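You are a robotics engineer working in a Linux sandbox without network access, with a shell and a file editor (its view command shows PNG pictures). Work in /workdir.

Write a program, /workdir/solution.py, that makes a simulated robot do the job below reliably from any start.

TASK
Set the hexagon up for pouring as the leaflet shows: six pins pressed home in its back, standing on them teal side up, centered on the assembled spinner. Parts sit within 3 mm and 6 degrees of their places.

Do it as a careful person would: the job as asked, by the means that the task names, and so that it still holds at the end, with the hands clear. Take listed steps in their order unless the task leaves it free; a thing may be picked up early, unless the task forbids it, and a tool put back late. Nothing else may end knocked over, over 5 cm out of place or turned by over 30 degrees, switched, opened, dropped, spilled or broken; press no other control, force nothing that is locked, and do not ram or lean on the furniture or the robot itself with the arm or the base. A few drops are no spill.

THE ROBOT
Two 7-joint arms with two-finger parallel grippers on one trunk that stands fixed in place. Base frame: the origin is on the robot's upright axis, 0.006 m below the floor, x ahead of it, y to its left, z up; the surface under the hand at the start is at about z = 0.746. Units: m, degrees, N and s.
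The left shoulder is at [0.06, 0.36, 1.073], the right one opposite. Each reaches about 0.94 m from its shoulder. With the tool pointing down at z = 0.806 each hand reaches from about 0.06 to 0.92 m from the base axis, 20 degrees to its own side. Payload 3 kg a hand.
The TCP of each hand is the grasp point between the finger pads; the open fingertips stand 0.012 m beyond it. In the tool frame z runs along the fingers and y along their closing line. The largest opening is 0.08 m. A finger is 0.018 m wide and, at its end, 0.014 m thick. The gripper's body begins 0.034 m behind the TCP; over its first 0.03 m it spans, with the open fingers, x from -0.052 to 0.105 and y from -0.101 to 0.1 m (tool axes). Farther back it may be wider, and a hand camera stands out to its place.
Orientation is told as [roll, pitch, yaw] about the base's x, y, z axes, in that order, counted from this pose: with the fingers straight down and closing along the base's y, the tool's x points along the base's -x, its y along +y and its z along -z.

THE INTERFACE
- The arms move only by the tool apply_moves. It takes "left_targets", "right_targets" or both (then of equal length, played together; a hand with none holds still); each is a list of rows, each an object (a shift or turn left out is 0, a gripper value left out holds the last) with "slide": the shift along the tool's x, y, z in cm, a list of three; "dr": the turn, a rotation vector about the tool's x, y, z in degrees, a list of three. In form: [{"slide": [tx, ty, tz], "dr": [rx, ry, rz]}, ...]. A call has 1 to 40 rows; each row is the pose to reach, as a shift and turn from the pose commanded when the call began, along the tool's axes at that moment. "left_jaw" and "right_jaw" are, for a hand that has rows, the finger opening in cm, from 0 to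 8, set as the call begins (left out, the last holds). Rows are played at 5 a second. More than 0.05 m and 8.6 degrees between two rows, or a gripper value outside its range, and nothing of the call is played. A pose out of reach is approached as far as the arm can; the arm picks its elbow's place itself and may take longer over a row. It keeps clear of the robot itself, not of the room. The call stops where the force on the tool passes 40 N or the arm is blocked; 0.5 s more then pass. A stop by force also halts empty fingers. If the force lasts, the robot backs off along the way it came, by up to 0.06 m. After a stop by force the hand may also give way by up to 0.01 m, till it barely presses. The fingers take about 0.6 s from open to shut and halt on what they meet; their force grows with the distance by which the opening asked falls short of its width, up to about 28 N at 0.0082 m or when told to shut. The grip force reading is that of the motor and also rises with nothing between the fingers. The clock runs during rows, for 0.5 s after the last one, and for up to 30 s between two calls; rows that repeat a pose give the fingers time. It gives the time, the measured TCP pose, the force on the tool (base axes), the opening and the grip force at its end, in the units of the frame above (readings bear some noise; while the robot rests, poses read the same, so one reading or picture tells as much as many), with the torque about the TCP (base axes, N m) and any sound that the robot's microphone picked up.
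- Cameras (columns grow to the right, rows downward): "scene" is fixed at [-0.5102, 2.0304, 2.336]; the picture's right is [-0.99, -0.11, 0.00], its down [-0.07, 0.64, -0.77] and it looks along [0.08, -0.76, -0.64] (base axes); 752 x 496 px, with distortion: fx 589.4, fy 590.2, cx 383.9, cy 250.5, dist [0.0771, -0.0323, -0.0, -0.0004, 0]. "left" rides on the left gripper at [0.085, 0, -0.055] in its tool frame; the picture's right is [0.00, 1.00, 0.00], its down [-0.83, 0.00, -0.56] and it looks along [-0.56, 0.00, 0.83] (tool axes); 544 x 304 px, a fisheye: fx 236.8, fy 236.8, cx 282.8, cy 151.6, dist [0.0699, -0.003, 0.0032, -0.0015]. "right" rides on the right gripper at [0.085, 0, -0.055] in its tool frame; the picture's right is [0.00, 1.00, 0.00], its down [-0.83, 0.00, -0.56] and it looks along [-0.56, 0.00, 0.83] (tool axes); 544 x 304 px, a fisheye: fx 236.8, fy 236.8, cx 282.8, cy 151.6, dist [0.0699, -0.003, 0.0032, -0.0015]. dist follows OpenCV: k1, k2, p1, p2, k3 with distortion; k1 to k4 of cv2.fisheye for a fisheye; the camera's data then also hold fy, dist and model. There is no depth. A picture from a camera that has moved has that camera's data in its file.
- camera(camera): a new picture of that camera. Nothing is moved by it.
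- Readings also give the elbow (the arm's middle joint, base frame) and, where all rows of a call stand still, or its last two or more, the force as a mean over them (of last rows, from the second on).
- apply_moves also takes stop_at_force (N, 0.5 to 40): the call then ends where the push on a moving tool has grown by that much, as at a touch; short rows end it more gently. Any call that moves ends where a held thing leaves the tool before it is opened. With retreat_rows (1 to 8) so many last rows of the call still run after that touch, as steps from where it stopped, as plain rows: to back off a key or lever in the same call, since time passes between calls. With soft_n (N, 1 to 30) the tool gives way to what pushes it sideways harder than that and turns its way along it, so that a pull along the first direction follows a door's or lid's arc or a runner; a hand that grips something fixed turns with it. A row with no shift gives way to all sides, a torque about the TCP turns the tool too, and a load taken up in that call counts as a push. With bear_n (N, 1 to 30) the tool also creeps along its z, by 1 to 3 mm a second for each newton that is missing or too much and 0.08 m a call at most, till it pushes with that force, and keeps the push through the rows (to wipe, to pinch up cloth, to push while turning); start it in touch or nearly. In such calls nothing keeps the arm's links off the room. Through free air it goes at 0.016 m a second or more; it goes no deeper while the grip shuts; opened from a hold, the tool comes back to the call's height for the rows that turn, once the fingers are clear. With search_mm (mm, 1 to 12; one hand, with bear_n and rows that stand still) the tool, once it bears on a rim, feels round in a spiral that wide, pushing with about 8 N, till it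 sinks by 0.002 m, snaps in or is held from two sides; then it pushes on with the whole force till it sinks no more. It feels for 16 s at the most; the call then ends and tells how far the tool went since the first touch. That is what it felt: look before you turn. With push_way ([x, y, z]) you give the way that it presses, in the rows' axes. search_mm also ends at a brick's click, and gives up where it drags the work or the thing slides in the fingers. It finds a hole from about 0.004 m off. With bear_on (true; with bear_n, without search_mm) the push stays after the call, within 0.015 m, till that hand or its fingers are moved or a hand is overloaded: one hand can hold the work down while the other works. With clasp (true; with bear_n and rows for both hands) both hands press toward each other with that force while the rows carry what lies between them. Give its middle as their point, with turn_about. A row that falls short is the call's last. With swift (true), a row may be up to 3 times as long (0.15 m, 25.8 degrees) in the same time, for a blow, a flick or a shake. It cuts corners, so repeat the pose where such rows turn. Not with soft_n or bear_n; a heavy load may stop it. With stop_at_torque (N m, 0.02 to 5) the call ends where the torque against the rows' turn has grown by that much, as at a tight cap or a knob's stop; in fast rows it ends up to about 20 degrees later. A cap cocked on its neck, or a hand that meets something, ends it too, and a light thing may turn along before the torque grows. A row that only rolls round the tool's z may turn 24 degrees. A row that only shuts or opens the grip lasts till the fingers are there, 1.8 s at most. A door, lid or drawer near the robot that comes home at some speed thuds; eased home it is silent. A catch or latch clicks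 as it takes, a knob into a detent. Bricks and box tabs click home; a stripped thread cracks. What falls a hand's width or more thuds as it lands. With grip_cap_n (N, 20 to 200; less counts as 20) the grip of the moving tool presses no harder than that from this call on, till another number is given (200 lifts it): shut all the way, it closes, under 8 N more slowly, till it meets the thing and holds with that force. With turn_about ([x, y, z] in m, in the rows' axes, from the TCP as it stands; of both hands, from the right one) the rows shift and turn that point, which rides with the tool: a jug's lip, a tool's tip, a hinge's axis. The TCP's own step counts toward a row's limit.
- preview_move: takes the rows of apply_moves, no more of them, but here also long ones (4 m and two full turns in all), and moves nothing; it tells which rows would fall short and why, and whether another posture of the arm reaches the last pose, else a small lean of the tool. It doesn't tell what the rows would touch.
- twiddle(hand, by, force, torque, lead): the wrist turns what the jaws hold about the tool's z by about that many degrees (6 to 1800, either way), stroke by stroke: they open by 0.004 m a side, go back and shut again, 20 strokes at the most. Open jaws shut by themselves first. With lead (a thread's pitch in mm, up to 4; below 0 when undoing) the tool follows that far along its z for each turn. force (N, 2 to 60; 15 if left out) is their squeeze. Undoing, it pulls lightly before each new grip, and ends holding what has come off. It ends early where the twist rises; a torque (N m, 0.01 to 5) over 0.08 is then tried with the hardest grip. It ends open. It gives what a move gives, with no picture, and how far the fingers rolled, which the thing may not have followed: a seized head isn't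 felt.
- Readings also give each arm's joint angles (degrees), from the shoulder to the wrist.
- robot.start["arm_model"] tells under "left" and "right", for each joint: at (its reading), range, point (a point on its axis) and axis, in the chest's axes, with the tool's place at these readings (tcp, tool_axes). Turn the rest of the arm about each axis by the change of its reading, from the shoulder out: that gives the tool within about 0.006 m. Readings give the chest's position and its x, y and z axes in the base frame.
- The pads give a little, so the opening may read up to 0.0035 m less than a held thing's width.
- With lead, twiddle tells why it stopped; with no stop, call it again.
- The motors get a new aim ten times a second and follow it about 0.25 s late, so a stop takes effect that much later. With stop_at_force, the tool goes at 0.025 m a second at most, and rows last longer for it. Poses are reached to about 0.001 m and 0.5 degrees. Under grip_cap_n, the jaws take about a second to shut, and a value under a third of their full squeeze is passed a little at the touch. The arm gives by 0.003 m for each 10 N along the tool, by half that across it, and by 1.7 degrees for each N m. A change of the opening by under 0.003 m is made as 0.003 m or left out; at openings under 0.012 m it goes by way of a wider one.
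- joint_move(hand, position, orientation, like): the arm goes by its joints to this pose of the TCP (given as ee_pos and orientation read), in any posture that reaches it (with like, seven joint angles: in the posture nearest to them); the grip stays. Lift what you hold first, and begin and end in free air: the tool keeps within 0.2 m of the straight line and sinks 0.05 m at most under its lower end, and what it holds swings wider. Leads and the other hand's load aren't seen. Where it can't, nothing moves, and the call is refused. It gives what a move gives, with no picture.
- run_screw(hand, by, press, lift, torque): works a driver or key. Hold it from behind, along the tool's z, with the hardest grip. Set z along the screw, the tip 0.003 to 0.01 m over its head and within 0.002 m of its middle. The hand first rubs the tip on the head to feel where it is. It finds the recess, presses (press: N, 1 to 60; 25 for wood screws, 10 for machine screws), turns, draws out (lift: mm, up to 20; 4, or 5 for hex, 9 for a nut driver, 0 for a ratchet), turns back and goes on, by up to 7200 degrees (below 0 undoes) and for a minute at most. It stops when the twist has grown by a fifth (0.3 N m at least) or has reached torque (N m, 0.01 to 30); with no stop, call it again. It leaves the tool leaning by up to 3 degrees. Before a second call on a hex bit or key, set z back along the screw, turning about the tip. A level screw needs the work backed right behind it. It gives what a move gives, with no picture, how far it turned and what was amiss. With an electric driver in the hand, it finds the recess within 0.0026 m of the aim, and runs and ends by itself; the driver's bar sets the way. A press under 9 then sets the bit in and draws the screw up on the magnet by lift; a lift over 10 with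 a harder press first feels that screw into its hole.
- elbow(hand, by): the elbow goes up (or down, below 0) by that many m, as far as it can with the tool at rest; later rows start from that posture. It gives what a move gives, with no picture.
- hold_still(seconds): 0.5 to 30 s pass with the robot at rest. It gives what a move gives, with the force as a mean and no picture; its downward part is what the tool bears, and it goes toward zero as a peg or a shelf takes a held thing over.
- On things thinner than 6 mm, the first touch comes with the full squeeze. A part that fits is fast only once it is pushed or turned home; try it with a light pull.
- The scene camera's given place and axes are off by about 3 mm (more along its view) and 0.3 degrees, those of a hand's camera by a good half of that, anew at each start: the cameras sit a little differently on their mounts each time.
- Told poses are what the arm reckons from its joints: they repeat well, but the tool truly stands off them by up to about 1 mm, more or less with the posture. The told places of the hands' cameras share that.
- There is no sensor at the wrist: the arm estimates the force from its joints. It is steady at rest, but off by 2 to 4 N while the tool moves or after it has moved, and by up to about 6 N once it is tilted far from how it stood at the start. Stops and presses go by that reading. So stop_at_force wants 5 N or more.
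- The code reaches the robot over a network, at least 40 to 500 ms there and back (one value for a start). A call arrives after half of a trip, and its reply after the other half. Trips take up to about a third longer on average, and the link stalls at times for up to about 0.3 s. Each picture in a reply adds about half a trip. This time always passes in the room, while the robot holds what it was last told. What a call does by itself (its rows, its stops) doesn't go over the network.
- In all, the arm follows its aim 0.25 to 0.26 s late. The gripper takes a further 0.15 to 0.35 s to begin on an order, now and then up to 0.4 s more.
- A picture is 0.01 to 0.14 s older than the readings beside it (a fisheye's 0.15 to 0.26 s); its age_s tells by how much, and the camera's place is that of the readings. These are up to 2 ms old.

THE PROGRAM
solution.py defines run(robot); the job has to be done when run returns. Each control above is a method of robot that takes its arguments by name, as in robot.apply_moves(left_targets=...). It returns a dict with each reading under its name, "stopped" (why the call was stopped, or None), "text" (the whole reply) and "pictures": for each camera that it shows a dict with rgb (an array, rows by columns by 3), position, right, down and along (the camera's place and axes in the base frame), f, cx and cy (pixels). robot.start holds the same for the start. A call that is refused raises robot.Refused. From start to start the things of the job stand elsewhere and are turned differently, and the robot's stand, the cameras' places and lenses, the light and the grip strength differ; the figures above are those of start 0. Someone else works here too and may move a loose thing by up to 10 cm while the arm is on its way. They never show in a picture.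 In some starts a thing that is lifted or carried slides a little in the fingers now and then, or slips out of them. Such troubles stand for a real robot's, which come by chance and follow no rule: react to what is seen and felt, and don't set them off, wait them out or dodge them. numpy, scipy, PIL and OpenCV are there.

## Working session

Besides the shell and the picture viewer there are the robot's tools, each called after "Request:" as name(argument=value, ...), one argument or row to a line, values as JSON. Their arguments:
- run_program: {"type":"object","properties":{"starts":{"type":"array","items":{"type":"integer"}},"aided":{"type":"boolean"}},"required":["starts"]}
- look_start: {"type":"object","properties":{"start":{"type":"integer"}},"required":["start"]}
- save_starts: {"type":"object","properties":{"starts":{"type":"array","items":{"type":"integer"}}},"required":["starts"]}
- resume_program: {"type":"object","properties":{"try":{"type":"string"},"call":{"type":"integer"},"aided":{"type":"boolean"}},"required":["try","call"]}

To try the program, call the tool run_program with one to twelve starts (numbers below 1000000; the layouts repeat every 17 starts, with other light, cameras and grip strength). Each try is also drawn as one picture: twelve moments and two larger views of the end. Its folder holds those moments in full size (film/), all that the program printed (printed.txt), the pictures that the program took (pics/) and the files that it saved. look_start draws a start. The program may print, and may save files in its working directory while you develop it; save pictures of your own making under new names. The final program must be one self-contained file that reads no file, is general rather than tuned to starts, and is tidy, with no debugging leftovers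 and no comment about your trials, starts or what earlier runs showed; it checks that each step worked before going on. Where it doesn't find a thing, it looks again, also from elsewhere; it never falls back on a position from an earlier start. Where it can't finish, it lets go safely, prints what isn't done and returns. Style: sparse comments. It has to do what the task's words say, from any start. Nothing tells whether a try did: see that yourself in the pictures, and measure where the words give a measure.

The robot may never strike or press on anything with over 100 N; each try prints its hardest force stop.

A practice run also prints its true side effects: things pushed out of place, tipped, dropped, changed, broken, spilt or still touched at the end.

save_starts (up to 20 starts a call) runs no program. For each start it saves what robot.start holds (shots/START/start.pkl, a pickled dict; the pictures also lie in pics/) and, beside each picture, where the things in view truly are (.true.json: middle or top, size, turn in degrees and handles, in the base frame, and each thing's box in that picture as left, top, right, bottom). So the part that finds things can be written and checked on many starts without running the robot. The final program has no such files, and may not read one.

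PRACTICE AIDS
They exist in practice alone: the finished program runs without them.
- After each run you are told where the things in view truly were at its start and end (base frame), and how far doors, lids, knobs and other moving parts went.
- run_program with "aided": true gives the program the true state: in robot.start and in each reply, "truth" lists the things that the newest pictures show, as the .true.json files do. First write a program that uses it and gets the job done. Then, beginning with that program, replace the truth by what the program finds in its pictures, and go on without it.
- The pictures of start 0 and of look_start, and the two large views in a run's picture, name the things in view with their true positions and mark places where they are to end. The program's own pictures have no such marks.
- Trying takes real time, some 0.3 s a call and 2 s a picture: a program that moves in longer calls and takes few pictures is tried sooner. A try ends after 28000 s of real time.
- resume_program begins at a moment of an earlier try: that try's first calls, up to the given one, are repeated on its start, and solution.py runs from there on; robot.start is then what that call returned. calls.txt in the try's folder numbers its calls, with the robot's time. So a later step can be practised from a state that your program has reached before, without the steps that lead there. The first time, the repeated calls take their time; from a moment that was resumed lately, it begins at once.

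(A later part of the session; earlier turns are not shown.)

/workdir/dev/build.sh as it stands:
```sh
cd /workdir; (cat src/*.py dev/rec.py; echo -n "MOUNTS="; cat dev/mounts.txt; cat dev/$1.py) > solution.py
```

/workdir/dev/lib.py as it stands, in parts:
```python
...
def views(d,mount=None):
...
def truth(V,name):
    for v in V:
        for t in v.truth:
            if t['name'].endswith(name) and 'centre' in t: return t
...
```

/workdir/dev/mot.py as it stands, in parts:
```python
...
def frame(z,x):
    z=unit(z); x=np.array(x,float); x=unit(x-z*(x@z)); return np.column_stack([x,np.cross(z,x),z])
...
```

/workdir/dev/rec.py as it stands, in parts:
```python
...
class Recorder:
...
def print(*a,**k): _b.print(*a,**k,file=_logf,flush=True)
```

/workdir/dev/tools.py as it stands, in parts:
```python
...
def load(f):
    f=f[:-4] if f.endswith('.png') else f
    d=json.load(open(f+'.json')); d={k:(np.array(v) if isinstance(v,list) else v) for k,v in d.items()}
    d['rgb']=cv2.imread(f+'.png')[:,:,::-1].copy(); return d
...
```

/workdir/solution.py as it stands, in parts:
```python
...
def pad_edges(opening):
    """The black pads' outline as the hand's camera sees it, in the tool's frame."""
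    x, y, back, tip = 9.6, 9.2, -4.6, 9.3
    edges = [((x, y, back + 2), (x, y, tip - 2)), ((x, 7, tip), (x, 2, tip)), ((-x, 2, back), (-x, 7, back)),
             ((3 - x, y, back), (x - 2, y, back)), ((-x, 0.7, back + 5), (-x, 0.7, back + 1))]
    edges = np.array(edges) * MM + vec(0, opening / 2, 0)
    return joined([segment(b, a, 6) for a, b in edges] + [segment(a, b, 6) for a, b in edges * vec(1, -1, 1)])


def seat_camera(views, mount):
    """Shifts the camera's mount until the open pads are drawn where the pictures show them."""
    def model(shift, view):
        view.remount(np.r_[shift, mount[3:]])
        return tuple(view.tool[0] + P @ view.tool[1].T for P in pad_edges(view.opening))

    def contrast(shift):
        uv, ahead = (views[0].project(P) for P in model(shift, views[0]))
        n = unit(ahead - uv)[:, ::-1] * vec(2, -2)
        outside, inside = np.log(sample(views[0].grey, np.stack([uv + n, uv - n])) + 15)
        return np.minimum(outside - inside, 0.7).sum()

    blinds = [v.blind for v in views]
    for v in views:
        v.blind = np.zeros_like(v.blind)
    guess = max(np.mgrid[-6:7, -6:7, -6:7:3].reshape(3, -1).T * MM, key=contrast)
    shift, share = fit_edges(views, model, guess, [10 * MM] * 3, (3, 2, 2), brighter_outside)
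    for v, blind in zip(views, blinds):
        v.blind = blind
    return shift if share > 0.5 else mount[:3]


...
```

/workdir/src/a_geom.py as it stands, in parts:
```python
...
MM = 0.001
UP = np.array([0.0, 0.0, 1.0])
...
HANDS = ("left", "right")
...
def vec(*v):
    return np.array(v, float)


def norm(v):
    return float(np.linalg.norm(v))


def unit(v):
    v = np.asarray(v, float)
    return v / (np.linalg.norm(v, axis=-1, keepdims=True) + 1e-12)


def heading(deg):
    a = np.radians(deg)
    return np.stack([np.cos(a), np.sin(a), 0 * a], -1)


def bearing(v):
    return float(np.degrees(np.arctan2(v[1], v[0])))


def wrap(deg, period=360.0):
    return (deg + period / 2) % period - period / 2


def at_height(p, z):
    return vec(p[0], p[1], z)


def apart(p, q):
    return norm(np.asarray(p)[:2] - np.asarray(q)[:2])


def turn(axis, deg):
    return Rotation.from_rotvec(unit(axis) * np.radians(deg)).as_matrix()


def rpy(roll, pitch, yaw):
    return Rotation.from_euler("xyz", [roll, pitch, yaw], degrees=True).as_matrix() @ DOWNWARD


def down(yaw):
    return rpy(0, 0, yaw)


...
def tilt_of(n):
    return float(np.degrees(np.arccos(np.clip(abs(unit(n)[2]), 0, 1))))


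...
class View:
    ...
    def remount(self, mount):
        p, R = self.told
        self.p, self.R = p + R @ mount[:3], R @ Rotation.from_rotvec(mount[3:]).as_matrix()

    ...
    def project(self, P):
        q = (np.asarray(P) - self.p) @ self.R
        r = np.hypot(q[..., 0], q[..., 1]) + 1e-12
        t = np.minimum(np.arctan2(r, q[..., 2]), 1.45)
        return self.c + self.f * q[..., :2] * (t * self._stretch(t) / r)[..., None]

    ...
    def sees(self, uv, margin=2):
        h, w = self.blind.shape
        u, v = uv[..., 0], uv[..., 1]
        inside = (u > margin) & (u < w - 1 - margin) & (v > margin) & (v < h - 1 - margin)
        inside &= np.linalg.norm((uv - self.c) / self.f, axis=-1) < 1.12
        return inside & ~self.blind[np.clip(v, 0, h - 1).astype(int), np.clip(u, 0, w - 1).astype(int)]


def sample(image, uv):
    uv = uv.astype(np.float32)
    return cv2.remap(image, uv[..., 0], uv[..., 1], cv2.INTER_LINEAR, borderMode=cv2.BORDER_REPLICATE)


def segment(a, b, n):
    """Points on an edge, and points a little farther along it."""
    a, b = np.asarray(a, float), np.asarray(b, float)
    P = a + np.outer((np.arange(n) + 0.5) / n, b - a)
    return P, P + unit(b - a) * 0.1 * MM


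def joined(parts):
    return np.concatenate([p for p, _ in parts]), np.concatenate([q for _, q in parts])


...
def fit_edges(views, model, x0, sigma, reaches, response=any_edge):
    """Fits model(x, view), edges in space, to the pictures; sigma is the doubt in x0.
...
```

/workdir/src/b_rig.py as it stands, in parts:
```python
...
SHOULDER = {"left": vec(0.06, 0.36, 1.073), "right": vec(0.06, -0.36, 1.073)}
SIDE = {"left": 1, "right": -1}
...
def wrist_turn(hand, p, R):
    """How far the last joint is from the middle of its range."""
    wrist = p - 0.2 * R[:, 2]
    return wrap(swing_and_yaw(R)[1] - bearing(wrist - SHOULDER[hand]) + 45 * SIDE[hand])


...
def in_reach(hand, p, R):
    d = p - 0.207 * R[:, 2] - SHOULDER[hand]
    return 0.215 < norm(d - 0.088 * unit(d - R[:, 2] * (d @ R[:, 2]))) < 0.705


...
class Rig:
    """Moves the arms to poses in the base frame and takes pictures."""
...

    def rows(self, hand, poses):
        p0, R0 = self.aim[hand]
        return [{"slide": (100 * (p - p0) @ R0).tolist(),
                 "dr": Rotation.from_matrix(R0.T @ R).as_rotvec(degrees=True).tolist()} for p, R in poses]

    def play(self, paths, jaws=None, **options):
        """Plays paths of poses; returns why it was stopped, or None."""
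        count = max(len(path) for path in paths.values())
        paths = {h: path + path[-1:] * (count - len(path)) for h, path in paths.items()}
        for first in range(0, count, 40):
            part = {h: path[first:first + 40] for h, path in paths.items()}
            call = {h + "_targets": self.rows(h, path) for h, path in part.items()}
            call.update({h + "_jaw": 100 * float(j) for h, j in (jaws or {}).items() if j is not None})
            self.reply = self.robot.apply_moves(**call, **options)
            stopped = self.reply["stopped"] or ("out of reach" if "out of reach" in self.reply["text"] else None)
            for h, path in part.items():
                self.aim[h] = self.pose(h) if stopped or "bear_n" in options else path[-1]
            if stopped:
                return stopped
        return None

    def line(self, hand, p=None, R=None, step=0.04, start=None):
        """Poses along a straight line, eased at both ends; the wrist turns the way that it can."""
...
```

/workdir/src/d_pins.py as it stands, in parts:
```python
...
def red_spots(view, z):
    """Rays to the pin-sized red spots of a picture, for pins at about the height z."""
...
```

```bash
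cd /workdir && cp -r src dev/src_old && cat > src/c_kit.py <<'E'


# ---------------------------------------------------------------- finding the parts
# Sizes are in mm for a kit of scale 1.

APOTHEM, BORDER, RECESS, THICK, HOLES = 85.0, 77.8, 60.0, 16.3, 83.4
PLATTER_R, PLATTER_WALL, PLATTER_RIM, PLATTER_FLOOR = 111.0, 4.0, 7.0, 19.0
FOOT_R, FOOT_RIM, SPINDLE_TOP = 66.8, 6.5, 41.0
DISC_R, DISC_TOP, KNOB_R, KNOB = 57.5, 24.7, 13.3, 17.0
BOARD_HALF, BOARD_THICK = vec(426, 164.5, 0), 8.0
RACK_AT, RACK_HALF = vec(257, -120, 11.5), vec(117, 11.8, 0)
PEG_AT, LEAFLET_FROM, CLOTH_FROM = vec(-149, -101, 21), 180.0, -440.0
ORIGIN = np.zeros(3)


def ring(r, n, c=ORIGIN):
    a = np.arange(n) * 360 / n
    return c + r * heading(a), c + r * heading(a - 0.1)


def polygon(corners, n, trim=0.06):
    following = np.roll(corners, -1, 0)
    return joined([segment(a + trim * (b - a), b - trim * (b - a), n) for a, b in zip(corners, following)])


def hexagon(apothem):
    return apothem / np.cos(np.pi / 6) * heading(60 * np.arange(6))


def rectangle(half, c=ORIGIN):
    return c + half * np.array([(1, 1, 0), (-1, 1, 0), (-1, -1, 0), (1, -1, 0)])


class Shape:
    """Edges in a level plane, so high over the board; plain points have no edge near them."""

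    def __init__(self, edges, level, yaws=(0,), plain=(), response=any_edge):
        self.edges, self.level, self.yaws, self.response = joined(edges), level, yaws, response
        self.plain = np.concatenate([p for p, _ in plain]) if plain else np.zeros((0, 3))


SHAPES = {
    "platter": Shape([ring(75.5, 60), ring(91, 60)], PLATTER_FLOOR, plain=[ring(r, 16) for r in (30, 45, 60)],
                     response=dark_line),
    "hexagon": Shape([polygon(hexagon(a), 10) for a in (APOTHEM, BORDER, RECESS)], THICK, range(0, 60, 5),
                     [ring(r, 12) for r in (20, 40)]),
    "foot": Shape([ring(FOOT_R, 72)], FOOT_RIM, plain=[ring(r, 20) for r in (42, 54)]),
    "disc": Shape([ring(DISC_R, 72)], DISC_TOP, plain=[ring(r, 20) for r in (36, 46)]),
    "board": Shape([polygon(rectangle(BOARD_HALF), 30, 0.02), polygon(rectangle(RACK_HALF, RACK_AT), 12)], 0,
                   np.arange(-125, -55, 1.0)),
}


class Part:
    """A shape at a place; share tells how much of its visible edges the pictures bore out."""

    def __init__(self, shape, p, R, scale, share=0.0):
        self.shape, self.p, self.R, self.scale, self.share = shape, np.asarray(p, float), R, scale, share

    def at(self, mm):
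        return self.p + np.asarray(mm) @ self.R.T * MM * self.scale

    def local(self, P):
        return (np.asarray(P) - self.p) @ self.R / (MM * self.scale)

    def edges(self):
        return self.at(self.shape.edges[0]), self.at(self.shape.edges[1])

    def varied(self, x):
        return Part(self.shape, self.p + x[:3], Rotation.from_rotvec(x[3:6], degrees=True).as_matrix() @ self.R,
                    self.scale + x[6])

    def fitted(self, views, reaches=(5, 3, 2, 2), rise=0.5, tilt=0.05, scale=0.002):
        """The part where the pictures show it; the doubts are in mm, degrees and parts of 1."""
        x, share = fit_edges(views, lambda x, view: self.varied(x).edges(), np.zeros(7),
                             [10 * MM, 10 * MM, rise * MM, tilt, tilt, 4, scale], reaches, self.shape.response)
        part = self.varied(x)
        part.share = share
        return part


class Plan:
    """Pictures laid out on a level plane, as the strengths of edges in eight directions."""
    CELL, LOW, HIGH = 2 * MM, vec(0.2, -0.72), vec(1.0, 0.8)

    def __init__(self, views, z):
        self.z = z
        grid = np.stack(np.meshgrid(*map(np.arange, self.LOW, self.HIGH, [self.CELL] * 2), z, indexing="ij"), -1)[:, :, 0]
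        self.xy, total, weight = grid[..., :2], 0, 1e-6
        for view in views:
            uv = view.project(grid)
            image = np.log(sample(view.rgb, uv) + 20)
            gx, gy = cv2.Sobel(image, -1, 0, 1), cv2.Sobel(image, -1, 1, 0)
            xx, xy, yy = [cv2.transform(a * b, np.ones((1, 3))) for a, b in ((gx, gx), (gx, gy), (gy, gy))]
            g = np.sqrt(np.abs([c * c * xx + 2 * c * s * xy + s * s * yy for c, s, _ in heading(np.arange(8) * 22.5).tolist()]))
            w = view.sees(uv, 4) * (0.3 / np.linalg.norm(grid - view.p, axis=2).astype(np.float32)) ** 6
            total, weight = total + w * np.tanh(np.maximum(g - 1.5 * np.roll(g, 4, 0), 0) / 0.6), weight + w
        self.seen = (weight > 2e-3).astype(np.float32)
        self.edges = [cv2.dilate(e * self.seen, np.ones((3, 3), np.uint8)) for e in total / weight]

    def mean(self, maps, points, ways):
        cells = np.round(points[:, :2] / self.CELL).astype(int)
        pad, (h, w) = np.abs(cells).max(), self.seen.shape
        maps, seen = [np.pad(m, pad) for m in maps], np.pad(self.seen, pad)
        total = sum(maps[way][i:i + h, j:j + w] for (i, j), way in zip(cells + pad, ways))
        return total / np.maximum(sum(seen[i:i + h, j:j + w] for i, j in cells + pad), 0.7 * len(cells))

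    def search(self, shape, scale, taken=()):
        """The best place for a shape outside the taken circles, with its score as the share."""
        bias = np.zeros_like(self.seen)
        if len(shape.plain):
            bias -= self.mean([np.max(self.edges, 0)], shape.plain * MM * scale, [0] * len(shape.plain))
        for c, r in taken:
            bias[np.linalg.norm(self.xy - c[:2], axis=2) < r] = -9
        found = []
        for yaw in shape.yaws:
            P, Q = (points[::2] for points in Part(shape, ORIGIN, turn(UP, yaw), scale).edges())
            ways = np.round(np.arctan2(*(Q - P)[:, 1::-1].T) * 8 / np.pi + 4).astype(int) % 8
            score = self.mean(self.edges, P, ways) + bias
            best = np.unravel_index(score.argmax(), score.shape)
            found.append(Part(shape, vec(*self.xy[best], self.z), turn(UP, yaw), scale, float(score[best])))
        return max(found, key=lambda part: part.share)


def pad_edges(opening):
    """The black pads' outline as the hand's camera sees it, in the tool's frame."""
    x, y, back, tip = 9.6, 9.2, -4.6, 9.3
    edges = [((x, y, back + 2), (x, y, tip - 2)), ((x, 7, tip), (x, 2, tip)), ((-x, 2, back), (-x, 7, back)),
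             ((3 - x, y, back), (x - 2, y, back)), ((-x, 0.7, back + 5), (-x, 0.7, back + 1))]
    edges = np.array(edges) * MM + vec(0, opening / 2, 0)
    return joined([segment(b, a, 6) for a, b in edges] + [segment(a, b, 6) for a, b in edges * vec(1, -1, 1)])


def seat_camera(views, mount):
    """Shifts the camera's mount until the open pads are drawn where the pictures show them."""
    def model(shift, view):
        view.remount(np.r_[shift, mount[3:]])
        return tuple(view.tool[0] + P @ view.tool[1].T for P in pad_edges(view.opening))

    def contrast(shift):
        uv, ahead = (views[0].project(P) for P in model(shift, views[0]))
        n = unit(ahead - uv)[:, ::-1] * vec(2, -2)
        outside, inside = np.log(sample(views[0].grey, np.stack([uv + n, uv - n])) + 15)
        return np.minimum(outside - inside, 0.7).sum()

    blinds = [v.blind for v in views]
    for v in views:
        v.blind = np.zeros_like(v.blind)
    guess = max(np.mgrid[-6:7, -6:7, -9:10:3].reshape(3, -1).T * MM, key=contrast)
    shift, share = fit_edges(views, model, guess, [10 * MM] * 3, (3, 2, 2), brighter_outside)
    for v, blind in zip(views, blinds):
        v.blind = blind
    return shift if share > 0.5 else mount[:3]


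def calibrate(views, part):
    """Finds how a camera sits on its hand, along with the place and size of the part that it shows."""
    def seen_with(x, view):
        view.remount(np.r_[mount[:3], x[7:]])
        return part.varied(x).edges()

    mount, x = np.zeros(6), np.zeros(10)
    sigma = [10 * MM] * 3 + [0.2, 0.2, 3, 0.05] + [0.003] * 3
    for reaches in ((9, 7, 5, 3), (3, 2), (2, 2)):
        mount[:3] = seat_camera(views, mount)
        x, share = fit_edges(views, seen_with, x, sigma, reaches, part.shape.response)
        mount[3:] = x[7:]
    part = part.varied(x)
    part.share = share
    return mount, part
E
sed -i 's/return P, P + unit(b - a) \* 0.1 \* MM/return P, P + (b - a) * 1e-3/' src/a_geom.py
cat > dev/u2.py <<'E'
exec(open('/workdir/dev/lib.py').read())
DIRS=['runs/009_start0']+sorted(glob.glob('runs/010_start*'))+sorted(glob.glob('runs/014_start*'))
import pickle
OUT={}
for d in DIRS:
    V=views(d)[:4]; t0=time.time(); out=[]
    tb=truth(V,'foot')['foot_top_z'][0]
    C=[P.search(SHAPES['platter'],k) for P in [Plan(V,z) for z in (0.755,0.765,0.775)] for k in (0.94,0.98,1.02,1.06)]
    pl=max(C,key=lambda c:c.share); s0=pl.share
    pl=pl.fitted(V,(5,4,3,2,2),rise=10,scale=0.05); k=pl.scale; top=pl.p[2]-19*MM*k
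    out.append('plat %.2f %.2f k %.3f dz %.1f d %.0f'%(s0,pl.share,k,(top-tb)*1000,apart(pl.p,truth(V,'platter')['centre'])*1000))
    taken=[(pl.p,0.11)]; T={'platter':pl}
    for name,tn,r in (('hexagon','panel',0.1),('disc','disc',0.07),('foot','foot',0.07),('board','board',0)):
        S=SHAPES[name]
        a=Plan(V,top+S.level*MM*k).search(S,k,taken if r else ()); b=a.fitted(V,rise=2); taken.append((b.p,r)); T[name]=b
        t=truth(V,tn)
        out.append('%s %.2f %.2f d %.0f'%(name,a.share,b.share,apart(b.p,t['centre'])*1000))
    out.append('%.1f'%wrap(bearing(b.R[:,0])-t['yaw']))
    print(d[5:],' | '.join(out),round(time.time()-t0,1))
E
python3 dev/u2.py
```

```text
009_start0 plat 0.75 0.84 k 1.003 dz -2.9 d 2 | hexagon 0.91 0.79 d 5 | disc 0.67 0.84 d 3 | foot 0.78 0.86 d 3 | board 0.75 0.72 d 3 | 0.0 2.9
010_start18 plat 0.81 0.86 k 0.967 dz -1.4 d 2 | hexagon 0.84 0.88 d 3 | disc 0.86 0.85 d 1 | foot 0.77 0.95 d 2 | board 0.78 0.85 d 2 | -0.2 2.7
010_start20 plat 0.88 0.99 k 0.983 dz -1.7 d 1 | hexagon 0.85 0.80 d 0 | disc 0.84 0.83 d 0 | foot 0.73 0.88 d 1 | board 0.74 0.84 d 1 | -0.3 2.7
010_start26 plat 0.71 0.62 k 0.956 dz -2.6 d 4 | hexagon 0.81 0.45 d 4 | disc 0.73 0.64 d 5 | foot 0.66 0.59 d 4 | board 0.71 0.49 d 1 | 0.3 2.7
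010_start27 plat 0.81 0.97 k 0.951 dz 2.1 d 3 | hexagon 0.79 0.65 d 8 | disc 0.78 0.86 d 3 | foot 0.77 0.99 d 4 | board 0.71 0.74 d 4 | -0.4 2.9
010_start29 plat 0.80 0.78 k 1.026 dz 0.4 d 3 | hexagon 0.82 0.82 d 3 | disc 0.75 0.89 d 3 | foot 0.79 0.95 d 2 | board 0.70 0.77 d 3 | 0.3 2.9
010_start31 plat 0.76 0.84 k 0.982 dz -2.4 d 2 | hexagon 0.84 0.91 d 2 | disc 0.69 0.95 d 0 | foot 0.72 1.00 d 1 | board 0.76 0.88 d 2 | -0.4 2.9
010_start32 plat 0.80 0.99 k 0.967 dz 1.9 d 1 | hexagon 0.83 0.90 d 2 | disc 0.83 0.80 d 1 | foot 0.72 1.00 d 1 | board 0.80 0.90 d 1 | 0.4 3.0
010_start33 plat 0.89 0.99 k 0.989 dz -1.0 d 2 | hexagon 0.84 0.93 d 1 | disc 0.91 0.98 d 2 | foot 0.73 0.98 d 1 | board 0.76 0.89 d 2 | -0.1 3.0
014_start19 plat 0.75 0.81 k 0.989 dz 2.5 d 2 | hexagon 0.93 0.72 d 0 | disc 0.82 0.77 d 2 | foot 0.76 0.94 d 2 | board 0.71 0.78 d 2 | 0.1 3.0
014_start21 plat 0.75 0.89 k 0.992 dz -3.8 d 2 | hexagon 0.82 0.85 d 1 | disc 0.87 0.83 d 2 | foot 0.72 1.00 d 1 | board 0.71 0.84 d 1 | 0.1 2.9
014_start22 plat 0.84 0.96 k 1.002 dz 0.9 d 3 | hexagon 0.83 0.90 d 3 | disc 0.77 0.85 d 3 | foot 0.78 1.00 d 3 | board 0.79 0.81 d 4 | 0.0 2.9
014_start23 plat 0.86 0.97 k 1.014 dz 0.8 d 3 | hexagon 0.86 0.89 d 2 | disc 0.71 0.96 d 2 | foot 0.81 1.00 d 2 | board 0.75 0.82 d 3 | -0.0 2.9
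014_start24 plat 0.79 0.70 k 1.028 dz 1.4 d 3 | hexagon 0.82 0.77 d 5 | disc 0.51 0.49 d 4 | foot 0.71 0.75 d 4 | board 0.78 0.67 d 3 | -0.2 2.7
014_start25 plat 0.73 0.96 k 1.004 dz -0.2 d 1 | hexagon 0.79 0.82 d 2 | disc 0.73 0.96 d 1 | foot 0.76 0.98 d 2 | board 0.66 0.83 d 2 | -0.2 2.9Traceback (most recent call last):
  File "/workdir/dev/u2.py", line 17, in <module>
    out.append('%s %.2f %.2f d %.0f'%(name,a.share,b.share,apart(b.p,t['centre'])*1000))
                                                                     ~^^^^^^^^^^
TypeError: 'NoneType' object is not subscriptable
```

```bash
cd /workdir && cat > dev/u4.py <<'E'
exec(open('/workdir/dev/lib.py').read())
DIRS=['runs/009_start0']+sorted(glob.glob('runs/010_start*'))+sorted(glob.glob('runs/014_start*'))
M=pickle.load(open('dev/mounts.pkl','rb'))
OUT={}
for d in DIRS:
    A=views(d,M.get(d)); V=A[:4]; t0=time.time(); out=[]
    tb=truth(V,'foot')['foot_top_z'][0]
    C=[P.search(SHAPES['platter'],k) for P in [Plan(V,z) for z in (0.755,0.765,0.775)] for k in (0.94,0.98,1.02,1.06)]
    pl=max(C,key=lambda c:c.share); s0=pl.share
    pl=pl.fitted(V,(5,4,3,2,2),rise=10,scale=0.05); k=pl.scale; top=pl.p[2]-19*MM*k
    if d in M: m=M[d]; k=(m['hex'][4]+m['plat'][4])/2; top=m['hex'][2]-THICK*MM*k
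    taken=[(pl.p,0.11)]; T={'platter':pl}
    for name,tn,r in (('hexagon','panel',0.1),('disc','disc',0.07),('foot','foot',0.07),('board','board',0)):
        S=SHAPES[name]
        a=Plan(V,top+S.level*MM*k).search(S,k,taken if r else ()); b=a.fitted(V,rise=2); taken.append((b.p,r)); T[name]=b
        t=truth(V,tn)
        out.append('%s %.2f %.2f d %.0f'%(name,a.share,b.share,apart(b.p,t['centre'])*1000 if t else -1))
    if d not in M and int(d[-2:])>26: print(d[5:],' | '.join(out))
    OUT[d]=dict(k=k,top=top,T={n:(t.p,t.R) for n,t in T.items()})
    if d in M:
        B=T['board']
        def model(x,v):
            b=B.varied(np.r_[x[:2],0,0,0,x[2],0])
            P,Q=joined([polygon(rectangle(vec(x[3],x[4],0)),30,0.02),polygon(rectangle(vec(x[5],x[6],0),vec(x[7],x[8],x[9])),20)])
            return b.at(P),b.at(Q)
        x,sh=fit_edges([v for v in A if v.sees(v.project(B.at(RACK_AT))) or v in V],model,[0,0,0,426,164.5,117,11.8,257,-120,11.5],[.005,.005,1,3,3,3,2,3,3,0.3],(4,3,2,2))
        print(d[5:],np.round(x[3:],1),round(sh,2))
pickle.dump(OUT,open('dev/scenes.pkl','wb'))
E
python3 dev/u4.py
```

```text
009_start0 [ 425.7  164.7  116.3   11.7  256.1 -121.3   13. ] 0.82
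010_start18 [ 426.   164.8  116.6   11.7  257.3 -121.7   11.5] 0.78
010_start20 [ 426.1  164.5  116.7   11.7  257.4 -121.7   10.9] 0.83
010_start26 [ 426.3  164.7  117.    11.7  257.  -121.1   11.8] 0.79
010_start27 [ 426.2  163.9  116.7   11.7  257.5 -120.8   10.6] 0.71
010_start29 [ 425.7  164.1  116.4   11.7  256.5 -121.    11.7] 0.81
010_start31 [ 425.9  164.6  116.2   11.4  256.3 -121.2   11.9] 0.66
010_start32 [ 426.1  164.4  116.6   11.8  256.6 -121.4   11.6] 0.88
010_start33 [ 426.3  164.5  116.7   11.6  256.8 -121.    11.5] 0.76
014_start28 hexagon 0.83 0.65 d 2 | disc 0.74 0.85 d 3 | foot 0.76 1.00 d 3 | board 0.77 0.75 d -1
014_start30 hexagon 0.86 0.73 d 3 | disc 0.90 0.88 d 2 | foot 0.82 0.94 d 2 | board 0.86 0.81 d 3
```

```bash
cd /workdir && sed -i 's/RACK_AT, RACK_HALF = .*/RACK_AT, RACK_HALF = vec(256.8, -121.3, 11.6), vec(116.6, 11.7, 0)/; s/BOARD_THICK = vec(426, 164.5, 0)/BOARD_THICK = vec(426, 164.5, 0)/' src/c_kit.py && cat > dev/u5.py <<'E'
exec(open('/workdir/dev/lib.py').read())
M=pickle.load(open('dev/mounts.pkl','rb')); SC=pickle.load(open('dev/scenes.pkl','rb'))
for d,s in SC.items():
    V=views(d,M.get(d))[:4]; k,top=s['k'],s['top']; B=Part(SHAPES['board'],*s['T']['board'],k)
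    pins=[]
    for v in V:
        for t in v.truth:
            if t['name']=='jumbo pin' and all(norm(vec(*t['centre'])-p)>0.006 for p in pins): pins.append(vec(*t['centre']))
    hits=np.zeros(len(pins),int); false=[]; err=[]
    for i,v in enumerate(V):
        for c in red_spots(v,top+0.009):
            u=B.local(c)
            if abs(u[0])>560 or not -270<u[1]<200: continue
            dd=[apart(c,p) for p in pins]; j=np.argmin(dd)
            if dd[j]<0.022: hits[j]+=1; err.append(dd[j])
            else: false.append((i,)+tuple(np.round(u[:2]).astype(int).tolist()))
    print(d[5:],hits,round(max(err)*1000),false)
    s['pins']=pins
pickle.dump(SC,open('dev/scenes.pkl','wb'))
E
python3 dev/u5.py
```

```text
009_start0 [2 2 2 2 1 1] 12 []
010_start18 [3 4 4 4 4 4] 10 []
010_start20 [3 4 2 3 2 2] 14 []
010_start26 [4 3 4 4 4 3] 11 []
010_start27 [4 3 4 4 3 4] 12 []
010_start29 [4 3 4 2 1 1] 13 []
010_start31 [2 4 4 4 4 3] 12 [(1, 25, -216)]
010_start32 [2 2 2 2 2 3] 14 []
010_start33 [2 4 2 4 3 4] 12 []
014_start19 [4 2 0 2 2 1] 11 []
014_start21 [4 4 4 4 4 3] 8 []
014_start22 [4 3 3 4 4 1] 15 []
014_start23 [4 4 4 1 2 2] 7 []
014_start24 [3 3 2 4 2 2] 12 []
014_start25 [2 1 1 1 1 1] 7 []
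014_start28 [2 2 2 4 2 2] 16 []
014_start30 [3 4 4 4 4 4] 14 []
```

```bash
cd /workdir && cat > dev/u6.py <<'E'
exec(open('/workdir/dev/lib.py').read())
SC=pickle.load(open('dev/scenes.pkl','rb'))
for d,s in SC.items():
    V=views(d)[:4]; k,top=s['k'],s['top']; B=Part(SHAPES['board'],*s['T']['board'],k)
    t=truth(V,'leaflet'); sh=truth(V,'t-shirt'); o=''
    if t:
        C=vec(*t['centre'])+rectangle(vec(*t['size'][:2],0)/2)@turn(UP,t['yaw']).T
        o=str(np.round(B.local(C)[:,:2]).astype(int).tolist())+str(t['size'])
    if sh: o+=' shirt umax %d top %d'%(B.local(np.array(sh['corners']))[:,0].max(),(sh['top_z']-top)*1000)
    H=Part(SHAPES['hexagon'],*s['T']['hexagon'],k); h=B.local(H.at(HOLES*heading(np.arange(6)*60)))
    print(d[5:],o,'holes margin',np.sort(np.round((BOARD_HALF[:2]-np.abs(h[:,:2])).min(1)))[:3],'foot',np.round(B.local(s['T']['foot'][0])[:2]))
E
python3 dev/u6.py
```

```text
009_start0  shirt umax -460 top 116 holes margin [ 34.  44. 100.] foot [-0. 39.]
010_start18 [[192, 481], [-240, 509], [-253, 310], [179, 282]][0.42, 0.193, 0.265] holes margin [-33. -10.  26.] foot [ 28. -61.]
010_start20 [[295, 461], [-132, 474], [-138, 278], [289, 265]][0.42, 0.193, 0.265] holes margin [-11.  29.  33.] foot [-2. 61.]
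010_start26  holes margin [11. 25. 65.] foot [-94.  53.]
010_start27 [[218, 449], [-222, 422], [-210, 220], [230, 247]][0.42, 0.193, 0.265] holes margin [-16.   3.  21.] foot [78. 47.]
010_start29  shirt umax -444 top 117 holes margin [-0. 36. 37.] foot [28. 35.]
010_start31 [[164, 417], [-263, 423], [-265, 226], [161, 221]][0.42, 0.193, 0.265] holes margin [-28.   4.  24.] foot [ 0. 39.]
010_start32 [[263, 419], [-144, 563], [-210, 376], [197, 232]][0.42, 0.193, 0.265] holes margin [ 58.  66. 109.] foot [-38.  67.]
010_start33 [[203, 482], [-220, 468], [-213, 273], [209, 288]][0.42, 0.193, 0.265] holes margin [-35.   5.   8.] foot [  34. -128.]
014_start19 [[211, 526], [-201, 423], [-154, 234], [258, 336]][0.42, 0.193, 0.265] shirt umax -466 top 114 holes margin [-9.  7. 54.] foot [-101.   60.]
014_start21  holes margin [ 7. 39. 42.] foot [36.  8.]
014_start22 [[135, 528], [-268, 413], [-215, 228], [188, 343]][0.42, 0.193, 0.265] holes margin [43. 56. 57.] foot [43. 44.]
014_start23 [[169, 432], [-245, 432], [-245, 242], [169, 242]][0.42, 0.193, 0.265] holes margin [-0.  3. 31.] foot [94. 39.]
014_start24 [[192, 407], [-217, 399], [-213, 211], [196, 220]][0.42, 0.193, 0.265] shirt umax -448 top 115 holes margin [12. 20. 73.] foot [ 1. 41.]
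014_start25 [[192, 500], [-225, 462], [-208, 270], [209, 308]][0.42, 0.193, 0.265] shirt umax -458 top 117 holes margin [-2.  3. 56.] foot [ 16. -49.]
014_start28 [[261, 376], [-151, 461], [-190, 272], [222, 186]][0.42, 0.193, 0.265] shirt umax -454 top 115 holes margin [58. 58. 80.] foot [ 52. -16.]
014_start30 [[206, 502], [-192, 413], [-151, 230], [247, 319]][0.42, 0.193, 0.265] holes margin [ 5. 38. 55.] foot [53.  1.]
```

```bash
cd /workdir && cat > dev/ex9.py <<'E'

def run(robot):
    try: go(robot)
    except Exception:
        import traceback; print(traceback.format_exc())
def go(robot):
    robot=Recorder(robot); g=Rig(robot)
    rng=np.random.default_rng(0); out=[]
    g.play({h:g.line(h,vec(0.4,0.56*SIDE[h],1.05),down(0)) for h in HANDS})
    for i in range(260):
        h=HANDS[i%2]; az=rng.uniform(-65,15)*SIDE[h]
        lean=rng.choice([0,0,15,25,45]); yaw=az+rng.uniform(-200,110)*SIDE[h]
        R=rpy(0,lean*rng.choice([-1,1]),yaw) if rng.random()<0.7 else rpy(lean*rng.choice([-1,1]),0,yaw)
        r=rng.uniform(0.62,0.84) if i%8<6 else rng.uniform(0.25,0.45)
        p=at_height(SHOULDER[h]+r*heading(az)+0.15*R[:,2],rng.choice([0.76,0.8,0.9]))
        t=g.reaches(h,[(at_height(p,0.95),R),(p,R)])['text']
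        out.append((h,p,R,t))
    _pickle.dump(out,open('reach.pkl','wb'))
E
sh dev/build.sh ex9
```

```text
(no output)
```

Request:
run_program(
  starts=[0],
  aided=true,
)

```text
start 0: the program ran to its end; ended at 32 s after 261 calls; force stops 0; side effects: none; picture: runs/015_start0/film.png
truly, at the start (base frame, m): spinner foot middle [0.563, 0.016, 0.774], turned -97.0 degrees; small turntable disc middle [0.417, 0.054, 0.775], turned 82.0 degrees; round drip platter middle [0.599, 0.313, 0.775], turned -97.0 degrees; small hexagon panel middle [0.549, -0.219, 0.762], turned -150.0 degrees; jumbo pin middle [0.337, -0.095, 0.753], turned 180.0 degrees; jumbo pin middle [0.328, -0.141, 0.753], turned -95.0 degrees; jumbo pin middle [0.376, -0.2, 0.769], turned 83.0 degrees; jumbo pin middle [0.341, -0.234, 0.761], turned 128.0 degrees; jumbo pin middle [0.383, -0.323, 0.761], turned -145.0 degrees; jumbo pin middle [0.414, -0.373, 0.761], turned -145.0 degrees; spinner kit board middle [0.524, 0.021, 0.761], turned -97.0 degrees; spinner leaflet middle [0.91, -0.017, 0.879], turned -117.0 degrees
truly, at the end (base frame, m): spinner foot middle [0.563, 0.016, 0.774], turned -97.0 degrees; small turntable disc middle [0.417, 0.054, 0.775], turned 82.0 degrees; round drip platter middle [0.599, 0.313, 0.775], turned -97.0 degrees; small hexagon panel middle [0.549, -0.219, 0.762], turned -150.0 degrees; jumbo pin middle [0.337, -0.095, 0.753], turned 180.0 degrees; jumbo pin middle [0.328, -0.141, 0.753], turned -95.0 degrees; jumbo pin middle [0.376, -0.2, 0.769], turned 83.0 degrees; jumbo pin middle [0.341, -0.234, 0.761], turned 128.0 degrees; jumbo pin middle [0.383, -0.323, 0.761], turned -145.0 degrees; jumbo pin middle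 [0.414, -0.373, 0.761], turned -145.0 degrees
```

```bash
cd /workdir && cat > dev/u7.py <<'E'
exec(open('/workdir/dev/lib.py').read())
out=pickle.load(open('runs/015_start0/reach.pkl','rb'))
rows=[]
for h,p,R,t in out:
    d = p - 0.207 * R[:, 2] - SHOULDER[h]
    m=norm(d - 0.088 * unit(d - R[:, 2] * (d @ R[:, 2])))
    rows.append((m,'every row is in reach' in t,round(wrist_turn(h,p,R)),round(tilt_of(R[:,2])),round(float(R[:,2]@unit(at_height(d,0))),2),h[0],round(p[2],2),t[:170]))
rows.sort()
for r in rows:
    ok=0.215<r[0]<0.705 and abs(r[2])<158
    if ok!=r[1] and abs(r[2])<158: print('%.3f'%r[0],*r[1:])
print(sum(r[1] for r in rows),len(rows)); print([ (round(r[0],2)) for r in rows if r[1]][:12])
E
python3 dev/u7.py
```

```text
0.170 True 82 0 0.0 l 0.9 every row is in reach
0.175 True 45 0 0.0 l 0.9 every row is in reach
0.183 True -24 0 0.0 l 0.9 every row is in reach
0.190 True 52 15 0.03 r 0.8 every row is in reach
0.193 True -52 45 0.08 r 0.9 every row is in reach
0.195 True 33 0 0.0 r 0.9 every row is in reach
0.201 True 45 15 -0.26 l 0.8 every row is in reach
0.201 True 52 0 0.0 l 0.9 every row is in reach
0.211 True -110 25 -0.39 l 0.9 every row is in reach
0.214 True 8 15 -0.16 r 0.76 every row is in reach
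0.245 False 117 15 0.25 r 0.8 right hand would fall short: row 11, 12, 13 (row 11: joint 2, 7 at its end (1 is at the shoulder); short by 0.004 m and 26.0 degrees; another posture of the arm reaches t
0.256 False -114 15 -0.09 l 0.8 left hand would fall short: row 10, 11, 12, 13 (row 10: joint 2, 7 at its end (1 is at the shoulder); short by 0.006 m and 41.0 degrees; another posture of the arm reache
0.261 False -79 15 0.14 l 0.76 left hand would fall short: row 11, 12, 13 (row 11: joint 2, 7 at its end (1 is at the shoulder); short by 0.009 m and 59.0 degrees; another posture of the arm reaches th
0.325 False -116 0 0.0 l 0.8 left hand would fall short: row 10, 11, 12 (row 10: joint 2, 7 at its end (1 is at the shoulder); short by 0.005 m and 28.0 degrees; another posture of the arm reaches th
0.547 False -120 0 0.0 l 0.76 left hand would fall short: row 10, 11, 12, 13 (row 10: joint 2, 7 at its end (1 is at the shoulder); short by 0.01 m and 45.0 degrees; another posture of the arm reaches
0.566 False -132 0 0.0 l 0.9 left hand would fall short: row 9, 10, 11 (row 9: joint 7 at its end (1 is at the shoulder); short by 0.006 m and 38.0 degrees; another posture of the arm reaches the las
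0.566 False 129 45 0.7 r 0.76 right hand would fall short: row 12, 13, 14 (row 12: joint 7 at its end (1 is at the shoulder); short by 0.004 m and 21.0 degrees; another posture of the arm reaches the 
0.566 False 88 0 0.0 r 0.9 right hand would fall short: row 10, 11 (row 10: joint 7 at its end (1 is at the shoulder); short by 0.014 m and 68.0 degrees; another posture of the arm reaches the last
0.569 False -129 0 0.0 l 0.76 left hand would fall short: row 10, 11, 12, 13, 14 (row 10: joint 2, 7 at its end (1 is at the shoulder); short by 0.011 m and 50.0 degrees; another posture of the arm re
0.570 False -146 45 0.69 l 0.76 left hand would fall short: row 11, 12 (row 11: joint 7 at its end (1 is at the shoulder); short by 0.002 m and 14.0 degrees; another posture of the arm reaches the last 
0.572 False 101 45 -0.4 r 0.9 right hand would fall short: row 12, 13 (row 12: joint 2, 7 at its end (1 is at the shoulder); short by 0.006 m and 50.0 degrees; another posture of the arm reaches the l
0.578 False -149 0 0.0 l 0.8 left hand would fall short: row 10, 11, 12, 13, 14 (row 10: joint 7 at its end (1 is at the shoulder); short by 0.006 m and 38.0 degrees; another posture of the arm reach
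0.579 False 93 0 0.0 r 0.8 right hand would fall short: row 10, 11, 12 (row 10: joint 7 at its end (1 is at the shoulder); short by 0.016 m and 65.0 degrees; another posture of the arm reaches the 
0.580 False -145 0 0.0 l 0.76 left hand would fall short: row 10, 11, 12, 13, 14, 15 (row 10: joint 7 at its end (1 is at the shoulder); short by 0.009 m and 51.0 degrees; another posture of the arm r
0.581 False 154 45 0.67 r 0.9 right hand would fall short: row 11, 12, 13, 14 (row 11: joint 7 at its end (1 is at the shoulder); short by 0.008 m and 44.0 degrees; another posture of the arm reaches 
0.587 False 154 0 0.0 r 0.9 right hand would fall short: row 9, 10, 11, 12, 13 (row 9: joint 2, 7 at its end (1 is at the shoulder); short by 0.009 m and 44.0 degrees; another posture of the arm rea
0.587 False 138 0 0.0 r 0.76 right hand would fall short: row 10, 11, 12, 13 (row 10: joint 7 at its end (1 is at the shoulder); short by 0.005 m and 32.0 degrees; another posture of the arm reaches 
0.590 False -136 0 0.0 l 0.76 left hand would fall short: row 10, 11, 12 (row 10: joint 7 at its end (1 is at the shoulder); short by 0.003 m and 23.0 degrees; another posture of the arm reaches the l
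0.608 False -132 15 0.26 l 0.76 left hand would fall short: row 10, 11, 12 (row 10: joint 7 at its end (1 is at the shoulder); short by 0.006 m and 26.0 degrees; another posture of the arm reaches the l
0.619 False 151 0 0.0 r 0.76 right hand would fall short: row 10, 11, 12, 13 (row 10: joint 7 at its end (1 is at the shoulder); short by 0.004 m and 24.0 degrees; another posture of the arm reaches 
0.633 False 102 25 -0.35 r 0.8 right hand would fall short: row 10, 11, 12 (row 10: joint 2, 7 at its end (1 is at the shoulder); short by 0.013 m and 62.0 degrees; another posture of the arm reaches t
0.642 False -97 15 0.16 l 0.76 left hand would fall short: row 10, 11, 12, 13 (row 10: joint 7 at its end (1 is at the shoulder); short by 0.019 m and 77.0 degrees; another posture of the arm reaches t
0.647 False -129 0 0.0 l 0.9 left hand would fall short: row 10, 11 (row 10: joint 7 at its end (1 is at the shoulder); short by 0.005 m and 37.0 degrees; another posture of the arm reaches the last 
0.661 False 122 25 0.41 r 0.8 right hand would fall short: row 11, 12, 13 (row 11: joint 7 at its end (1 is at the shoulder); short by 0.008 m and 42.0 degrees; another posture of the arm reaches the 
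0.679 False 96 15 0.2 r 0.8 right hand would fall short: row 10, 11, 12, 13 (row 10: joint 7 at its end (1 is at the shoulder); short by 0.02 m and 78.0 degrees; another posture of the arm reaches t
0.680 False 142 0 0.0 r 0.8 right hand would fall short: row 9, 10, 11, 12, 13 (row 9: joint 7 at its end (1 is at the shoulder); short by 0.011 m and 52.0 degrees; another posture of the arm reache
0.682 False 127 15 0.26 r 0.76 right hand would fall short: row 10, 11, 12, 13, 14 (row 10: joint 7 at its end (1 is at the shoulder); short by 0.013 m and 59.0 degrees; another posture of the arm reac
0.685 False -107 15 0.12 l 0.9 left hand would fall short: row 10, 11 (row 10: joint 7 at its end (1 is at the shoulder); short by 0.016 m and 71.0 degrees; another posture of the arm reaches the last 
0.698 False -118 15 0.25 l 0.9 left hand would fall short: row 11, 12, 13 (row 11: joint 7 at its end (1 is at the shoulder); short by 0.014 m and 59.0 degrees; another posture of the arm reaches the l
0.698 False 152 15 -0.25 r 0.76 right hand would fall short: row 11, 12, 13 (row 11: joint 7 at its end (1 is at the shoulder); short by 0.003 m and 20.0 degrees; another posture of the arm reaches the 
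0.705 True 130 0 0.0 r 0.8 every row is in reach
0.708 True 71 0 0.0 r 0.76 every row is in reach
0.709 True 70 0 0.0 r 0.9 every row is in reach
0.709 True -78 45 0.59 r 0.76 every row is in reach
0.709 True 46 0 0.0 r 0.9 every row is in reach
0.709 True 130 45 0.06 l 0.9 every row is in reach
0.710 True 155 25 0.4 l 0.8 every row is in reach
0.711 True 9 0 0.0 l 0.76 every row is in reach
0.712 True -109 15 -0.23 l 0.8 every row is in reach
0.713 True 76 45 -0.37 r 0.9 every row is in reach
0.713 True -66 0 0.0 l 0.9 every row is in reach
0.713 True -109 0 0.0 r 0.9 every row is in reach
0.714 True -150 15 -0.07 r 0.76 every row is in reach
0.718 True 4 45 0.53 l 0.76 every row is in reach
0.718 True 150 15 0.07 l 0.8 every row is in reach
0.719 True -66 45 -0.26 l 0.76 every row is in reach
0.720 True 134 0 0.0 l 0.8 every row is in reach
0.721 True 105 25 -0.37 r 0.76 every row is in reach
0.722 True 42 25 0.02 r 0.8 every row is in reach
0.723 True -32 0 0.0 r 0.76 every row is in reach
186 260
[0.17, 0.18, 0.18, 0.19, 0.19, 0.2, 0.2, 0.2, 0.21, 0.21, 0.23, 0.23]
```

```bash
cd /workdir && python3 - <<'E'
s=open('src/b_rig.py').read()
old=s[s.index("    def rows(self"):s.index("    def play(self")]
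new='''    def rows(self, hand, poses):
        p0, R0 = self.aim[hand]
        rows, last = [], np.zeros(3)
        for p, R in poses:
            short = Rotation.from_matrix(R0.T @ R).as_rotvec(degrees=True)
            last = min((short, short - 360 * unit(short)), key=lambda dr: norm(dr - last))
            rows.append({"slide": (100 * (p - p0) @ R0).tolist(), "dr": last.tolist()})
        return rows

'''
s=s.replace(old,new).replace("return 0.215 < norm(d - 0.088 * unit(d - R[:, 2] * (d @ R[:, 2]))) < 0.705","span = norm(d - 0.088 * unit(d - R[:, 2] * (d @ R[:, 2])))\n    return 0.17 < span < 0.705 and abs(wrist_turn(hand, p, R)) < 155")
open('src/b_rig.py','w').write(s)
E
sh dev/build.sh ex9
```

```text
(no output)
```

Request:
run_program(
  starts=[0],
  aided=true,
)

```text
start 0: the program ran to its end; ended at 32 s after 261 calls; force stops 0; side effects: none; picture: runs/016_start0/film.png
truly, at the start (base frame, m): spinner foot middle [0.563, 0.016, 0.774], turned -97.0 degrees; small turntable disc middle [0.417, 0.054, 0.775], turned 82.0 degrees; round drip platter middle [0.599, 0.313, 0.775], turned -97.0 degrees; small hexagon panel middle [0.549, -0.219, 0.762], turned -150.0 degrees; jumbo pin middle [0.337, -0.095, 0.753], turned 180.0 degrees; jumbo pin middle [0.328, -0.141, 0.753], turned -95.0 degrees; jumbo pin middle [0.376, -0.2, 0.769], turned 83.0 degrees; jumbo pin middle [0.341, -0.234, 0.761], turned 128.0 degrees; jumbo pin middle [0.383, -0.323, 0.761], turned -145.0 degrees; jumbo pin middle [0.414, -0.373, 0.761], turned -145.0 degrees; spinner kit board middle [0.524, 0.021, 0.761], turned -97.0 degrees; spinner leaflet middle [0.91, -0.017, 0.879], turned -117.0 degrees
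truly, at the end (base frame, m): spinner foot middle [0.563, 0.016, 0.774], turned -97.0 degrees; small turntable disc middle [0.417, 0.054, 0.775], turned 82.0 degrees; round drip platter middle [0.599, 0.313, 0.775], turned -97.0 degrees; small hexagon panel middle [0.549, -0.219, 0.762], turned -150.0 degrees; jumbo pin middle [0.337, -0.095, 0.753], turned 180.0 degrees; jumbo pin middle [0.328, -0.141, 0.753], turned -95.0 degrees; jumbo pin middle [0.376, -0.2, 0.769], turned 83.0 degrees; jumbo pin middle [0.341, -0.234, 0.761], turned 128.0 degrees; jumbo pin middle [0.383, -0.323, 0.761], turned -145.0 degrees; jumbo pin middle [0.414, -0.373, 0.761], turned -145.0 degrees
```

```bash
cd /workdir && sed -i 's/015_start0/016_start0/; s/if ok!=r\[1\] and abs(r\[2\])<158/if ok and not r[1] or (r[0]>0.7 and not r[1] and r[0]<0.735)/' dev/u7.py && python3 dev/u7.py | cut -c1-190
```

```text
0.723 False -65 0 0.0 l 0.8 left hand would fall short: row 10 (row 10: the arm is stretched; short by 0.013 m and 0.0 degrees; no clear posture reaches the last pose from here; it does with
0.723 False -61 25 -0.12 l 0.76 left hand would fall short: row 11 (row 11: the arm is stretched; short by 0.013 m and 0.0 degrees; no clear posture reaches the last pose from here; it does 
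0.724 False -132 0 0.0 l 0.9 left hand would fall short: row 9, 10 (row 9: the arm is stretched; short by 0.009 m and 3.0 degrees; no clear posture reaches the last pose from here; it does w
0.725 False -139 45 0.05 r 0.9 right hand would fall short: row 8, 9 (row 8: the arm is stretched; short by 0.007 m and 1.0 degrees; no clear posture reaches the last pose from here; it does
0.726 False -78 25 -0.36 l 0.9 left hand would fall short: row 8, 9 (row 8: the arm is stretched; short by 0.011 m and 2.0 degrees; no clear posture reaches the last pose from here; it does 
0.729 False -105 45 -0.61 r 0.9 right hand would fall short: row 7, 8 (row 7: the arm is stretched; short by 0.012 m and 1.0 degrees; no clear posture reaches the last pose from here; it doe
0.729 False -13 15 -0.14 l 0.9 left hand would fall short: row 7, 8 (row 7: the arm is stretched; short by 0.016 m and 2.0 degrees; no clear posture reaches the last pose from here; it does 
0.730 False -142 15 -0.26 l 0.8 left hand would fall short: row 11, 12, 13 (row 11: the arm is stretched; short by 0.006 m and 2.0 degrees; no clear posture reaches the last pose from here; 
0.731 False 78 45 -0.59 l 0.9 left hand would fall short: row 8, 9 (row 8: the arm is stretched; short by 0.016 m and 1.0 degrees; no clear posture reaches the last pose from here; it does w
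0.732 False 27 15 0.25 l 0.76 left hand would fall short: row 9 (row 9: the arm is stretched; short by 0.074 m and 0.0 degrees; no clear posture reaches the last pose from here)
0.732 False 135 45 -0.0 l 0.8 left hand would fall short: row 9, 10 (row 9: the arm is stretched; short by 0.005 m and 0.0 degrees; no clear posture reaches the last pose from here; it does 
0.735 False 19 45 -0.64 l 0.76 left hand would fall short: row 5, 6, 7 (row 5: the arm is stretched; short by 0.009 m and 1.0 degrees; no clear posture reaches the last pose from here; it do
0.735 False 66 45 0.66 l 0.8 left hand would fall short: row 8 (row 8: the arm is stretched; short by 0.072 m and 0.0 degrees; no clear posture reaches the last pose from here)
0.735 False 65 0 0.0 r 0.8 right hand would fall short: row 8, 9 (row 8: the arm is stretched; short by 0.05 m and 3.0 degrees; no clear posture reaches the last pose from here; it does with
219 260
[0.17, 0.18, 0.18, 0.19, 0.19, 0.2, 0.2, 0.2, 0.21, 0.21, 0.23, 0.23]
```

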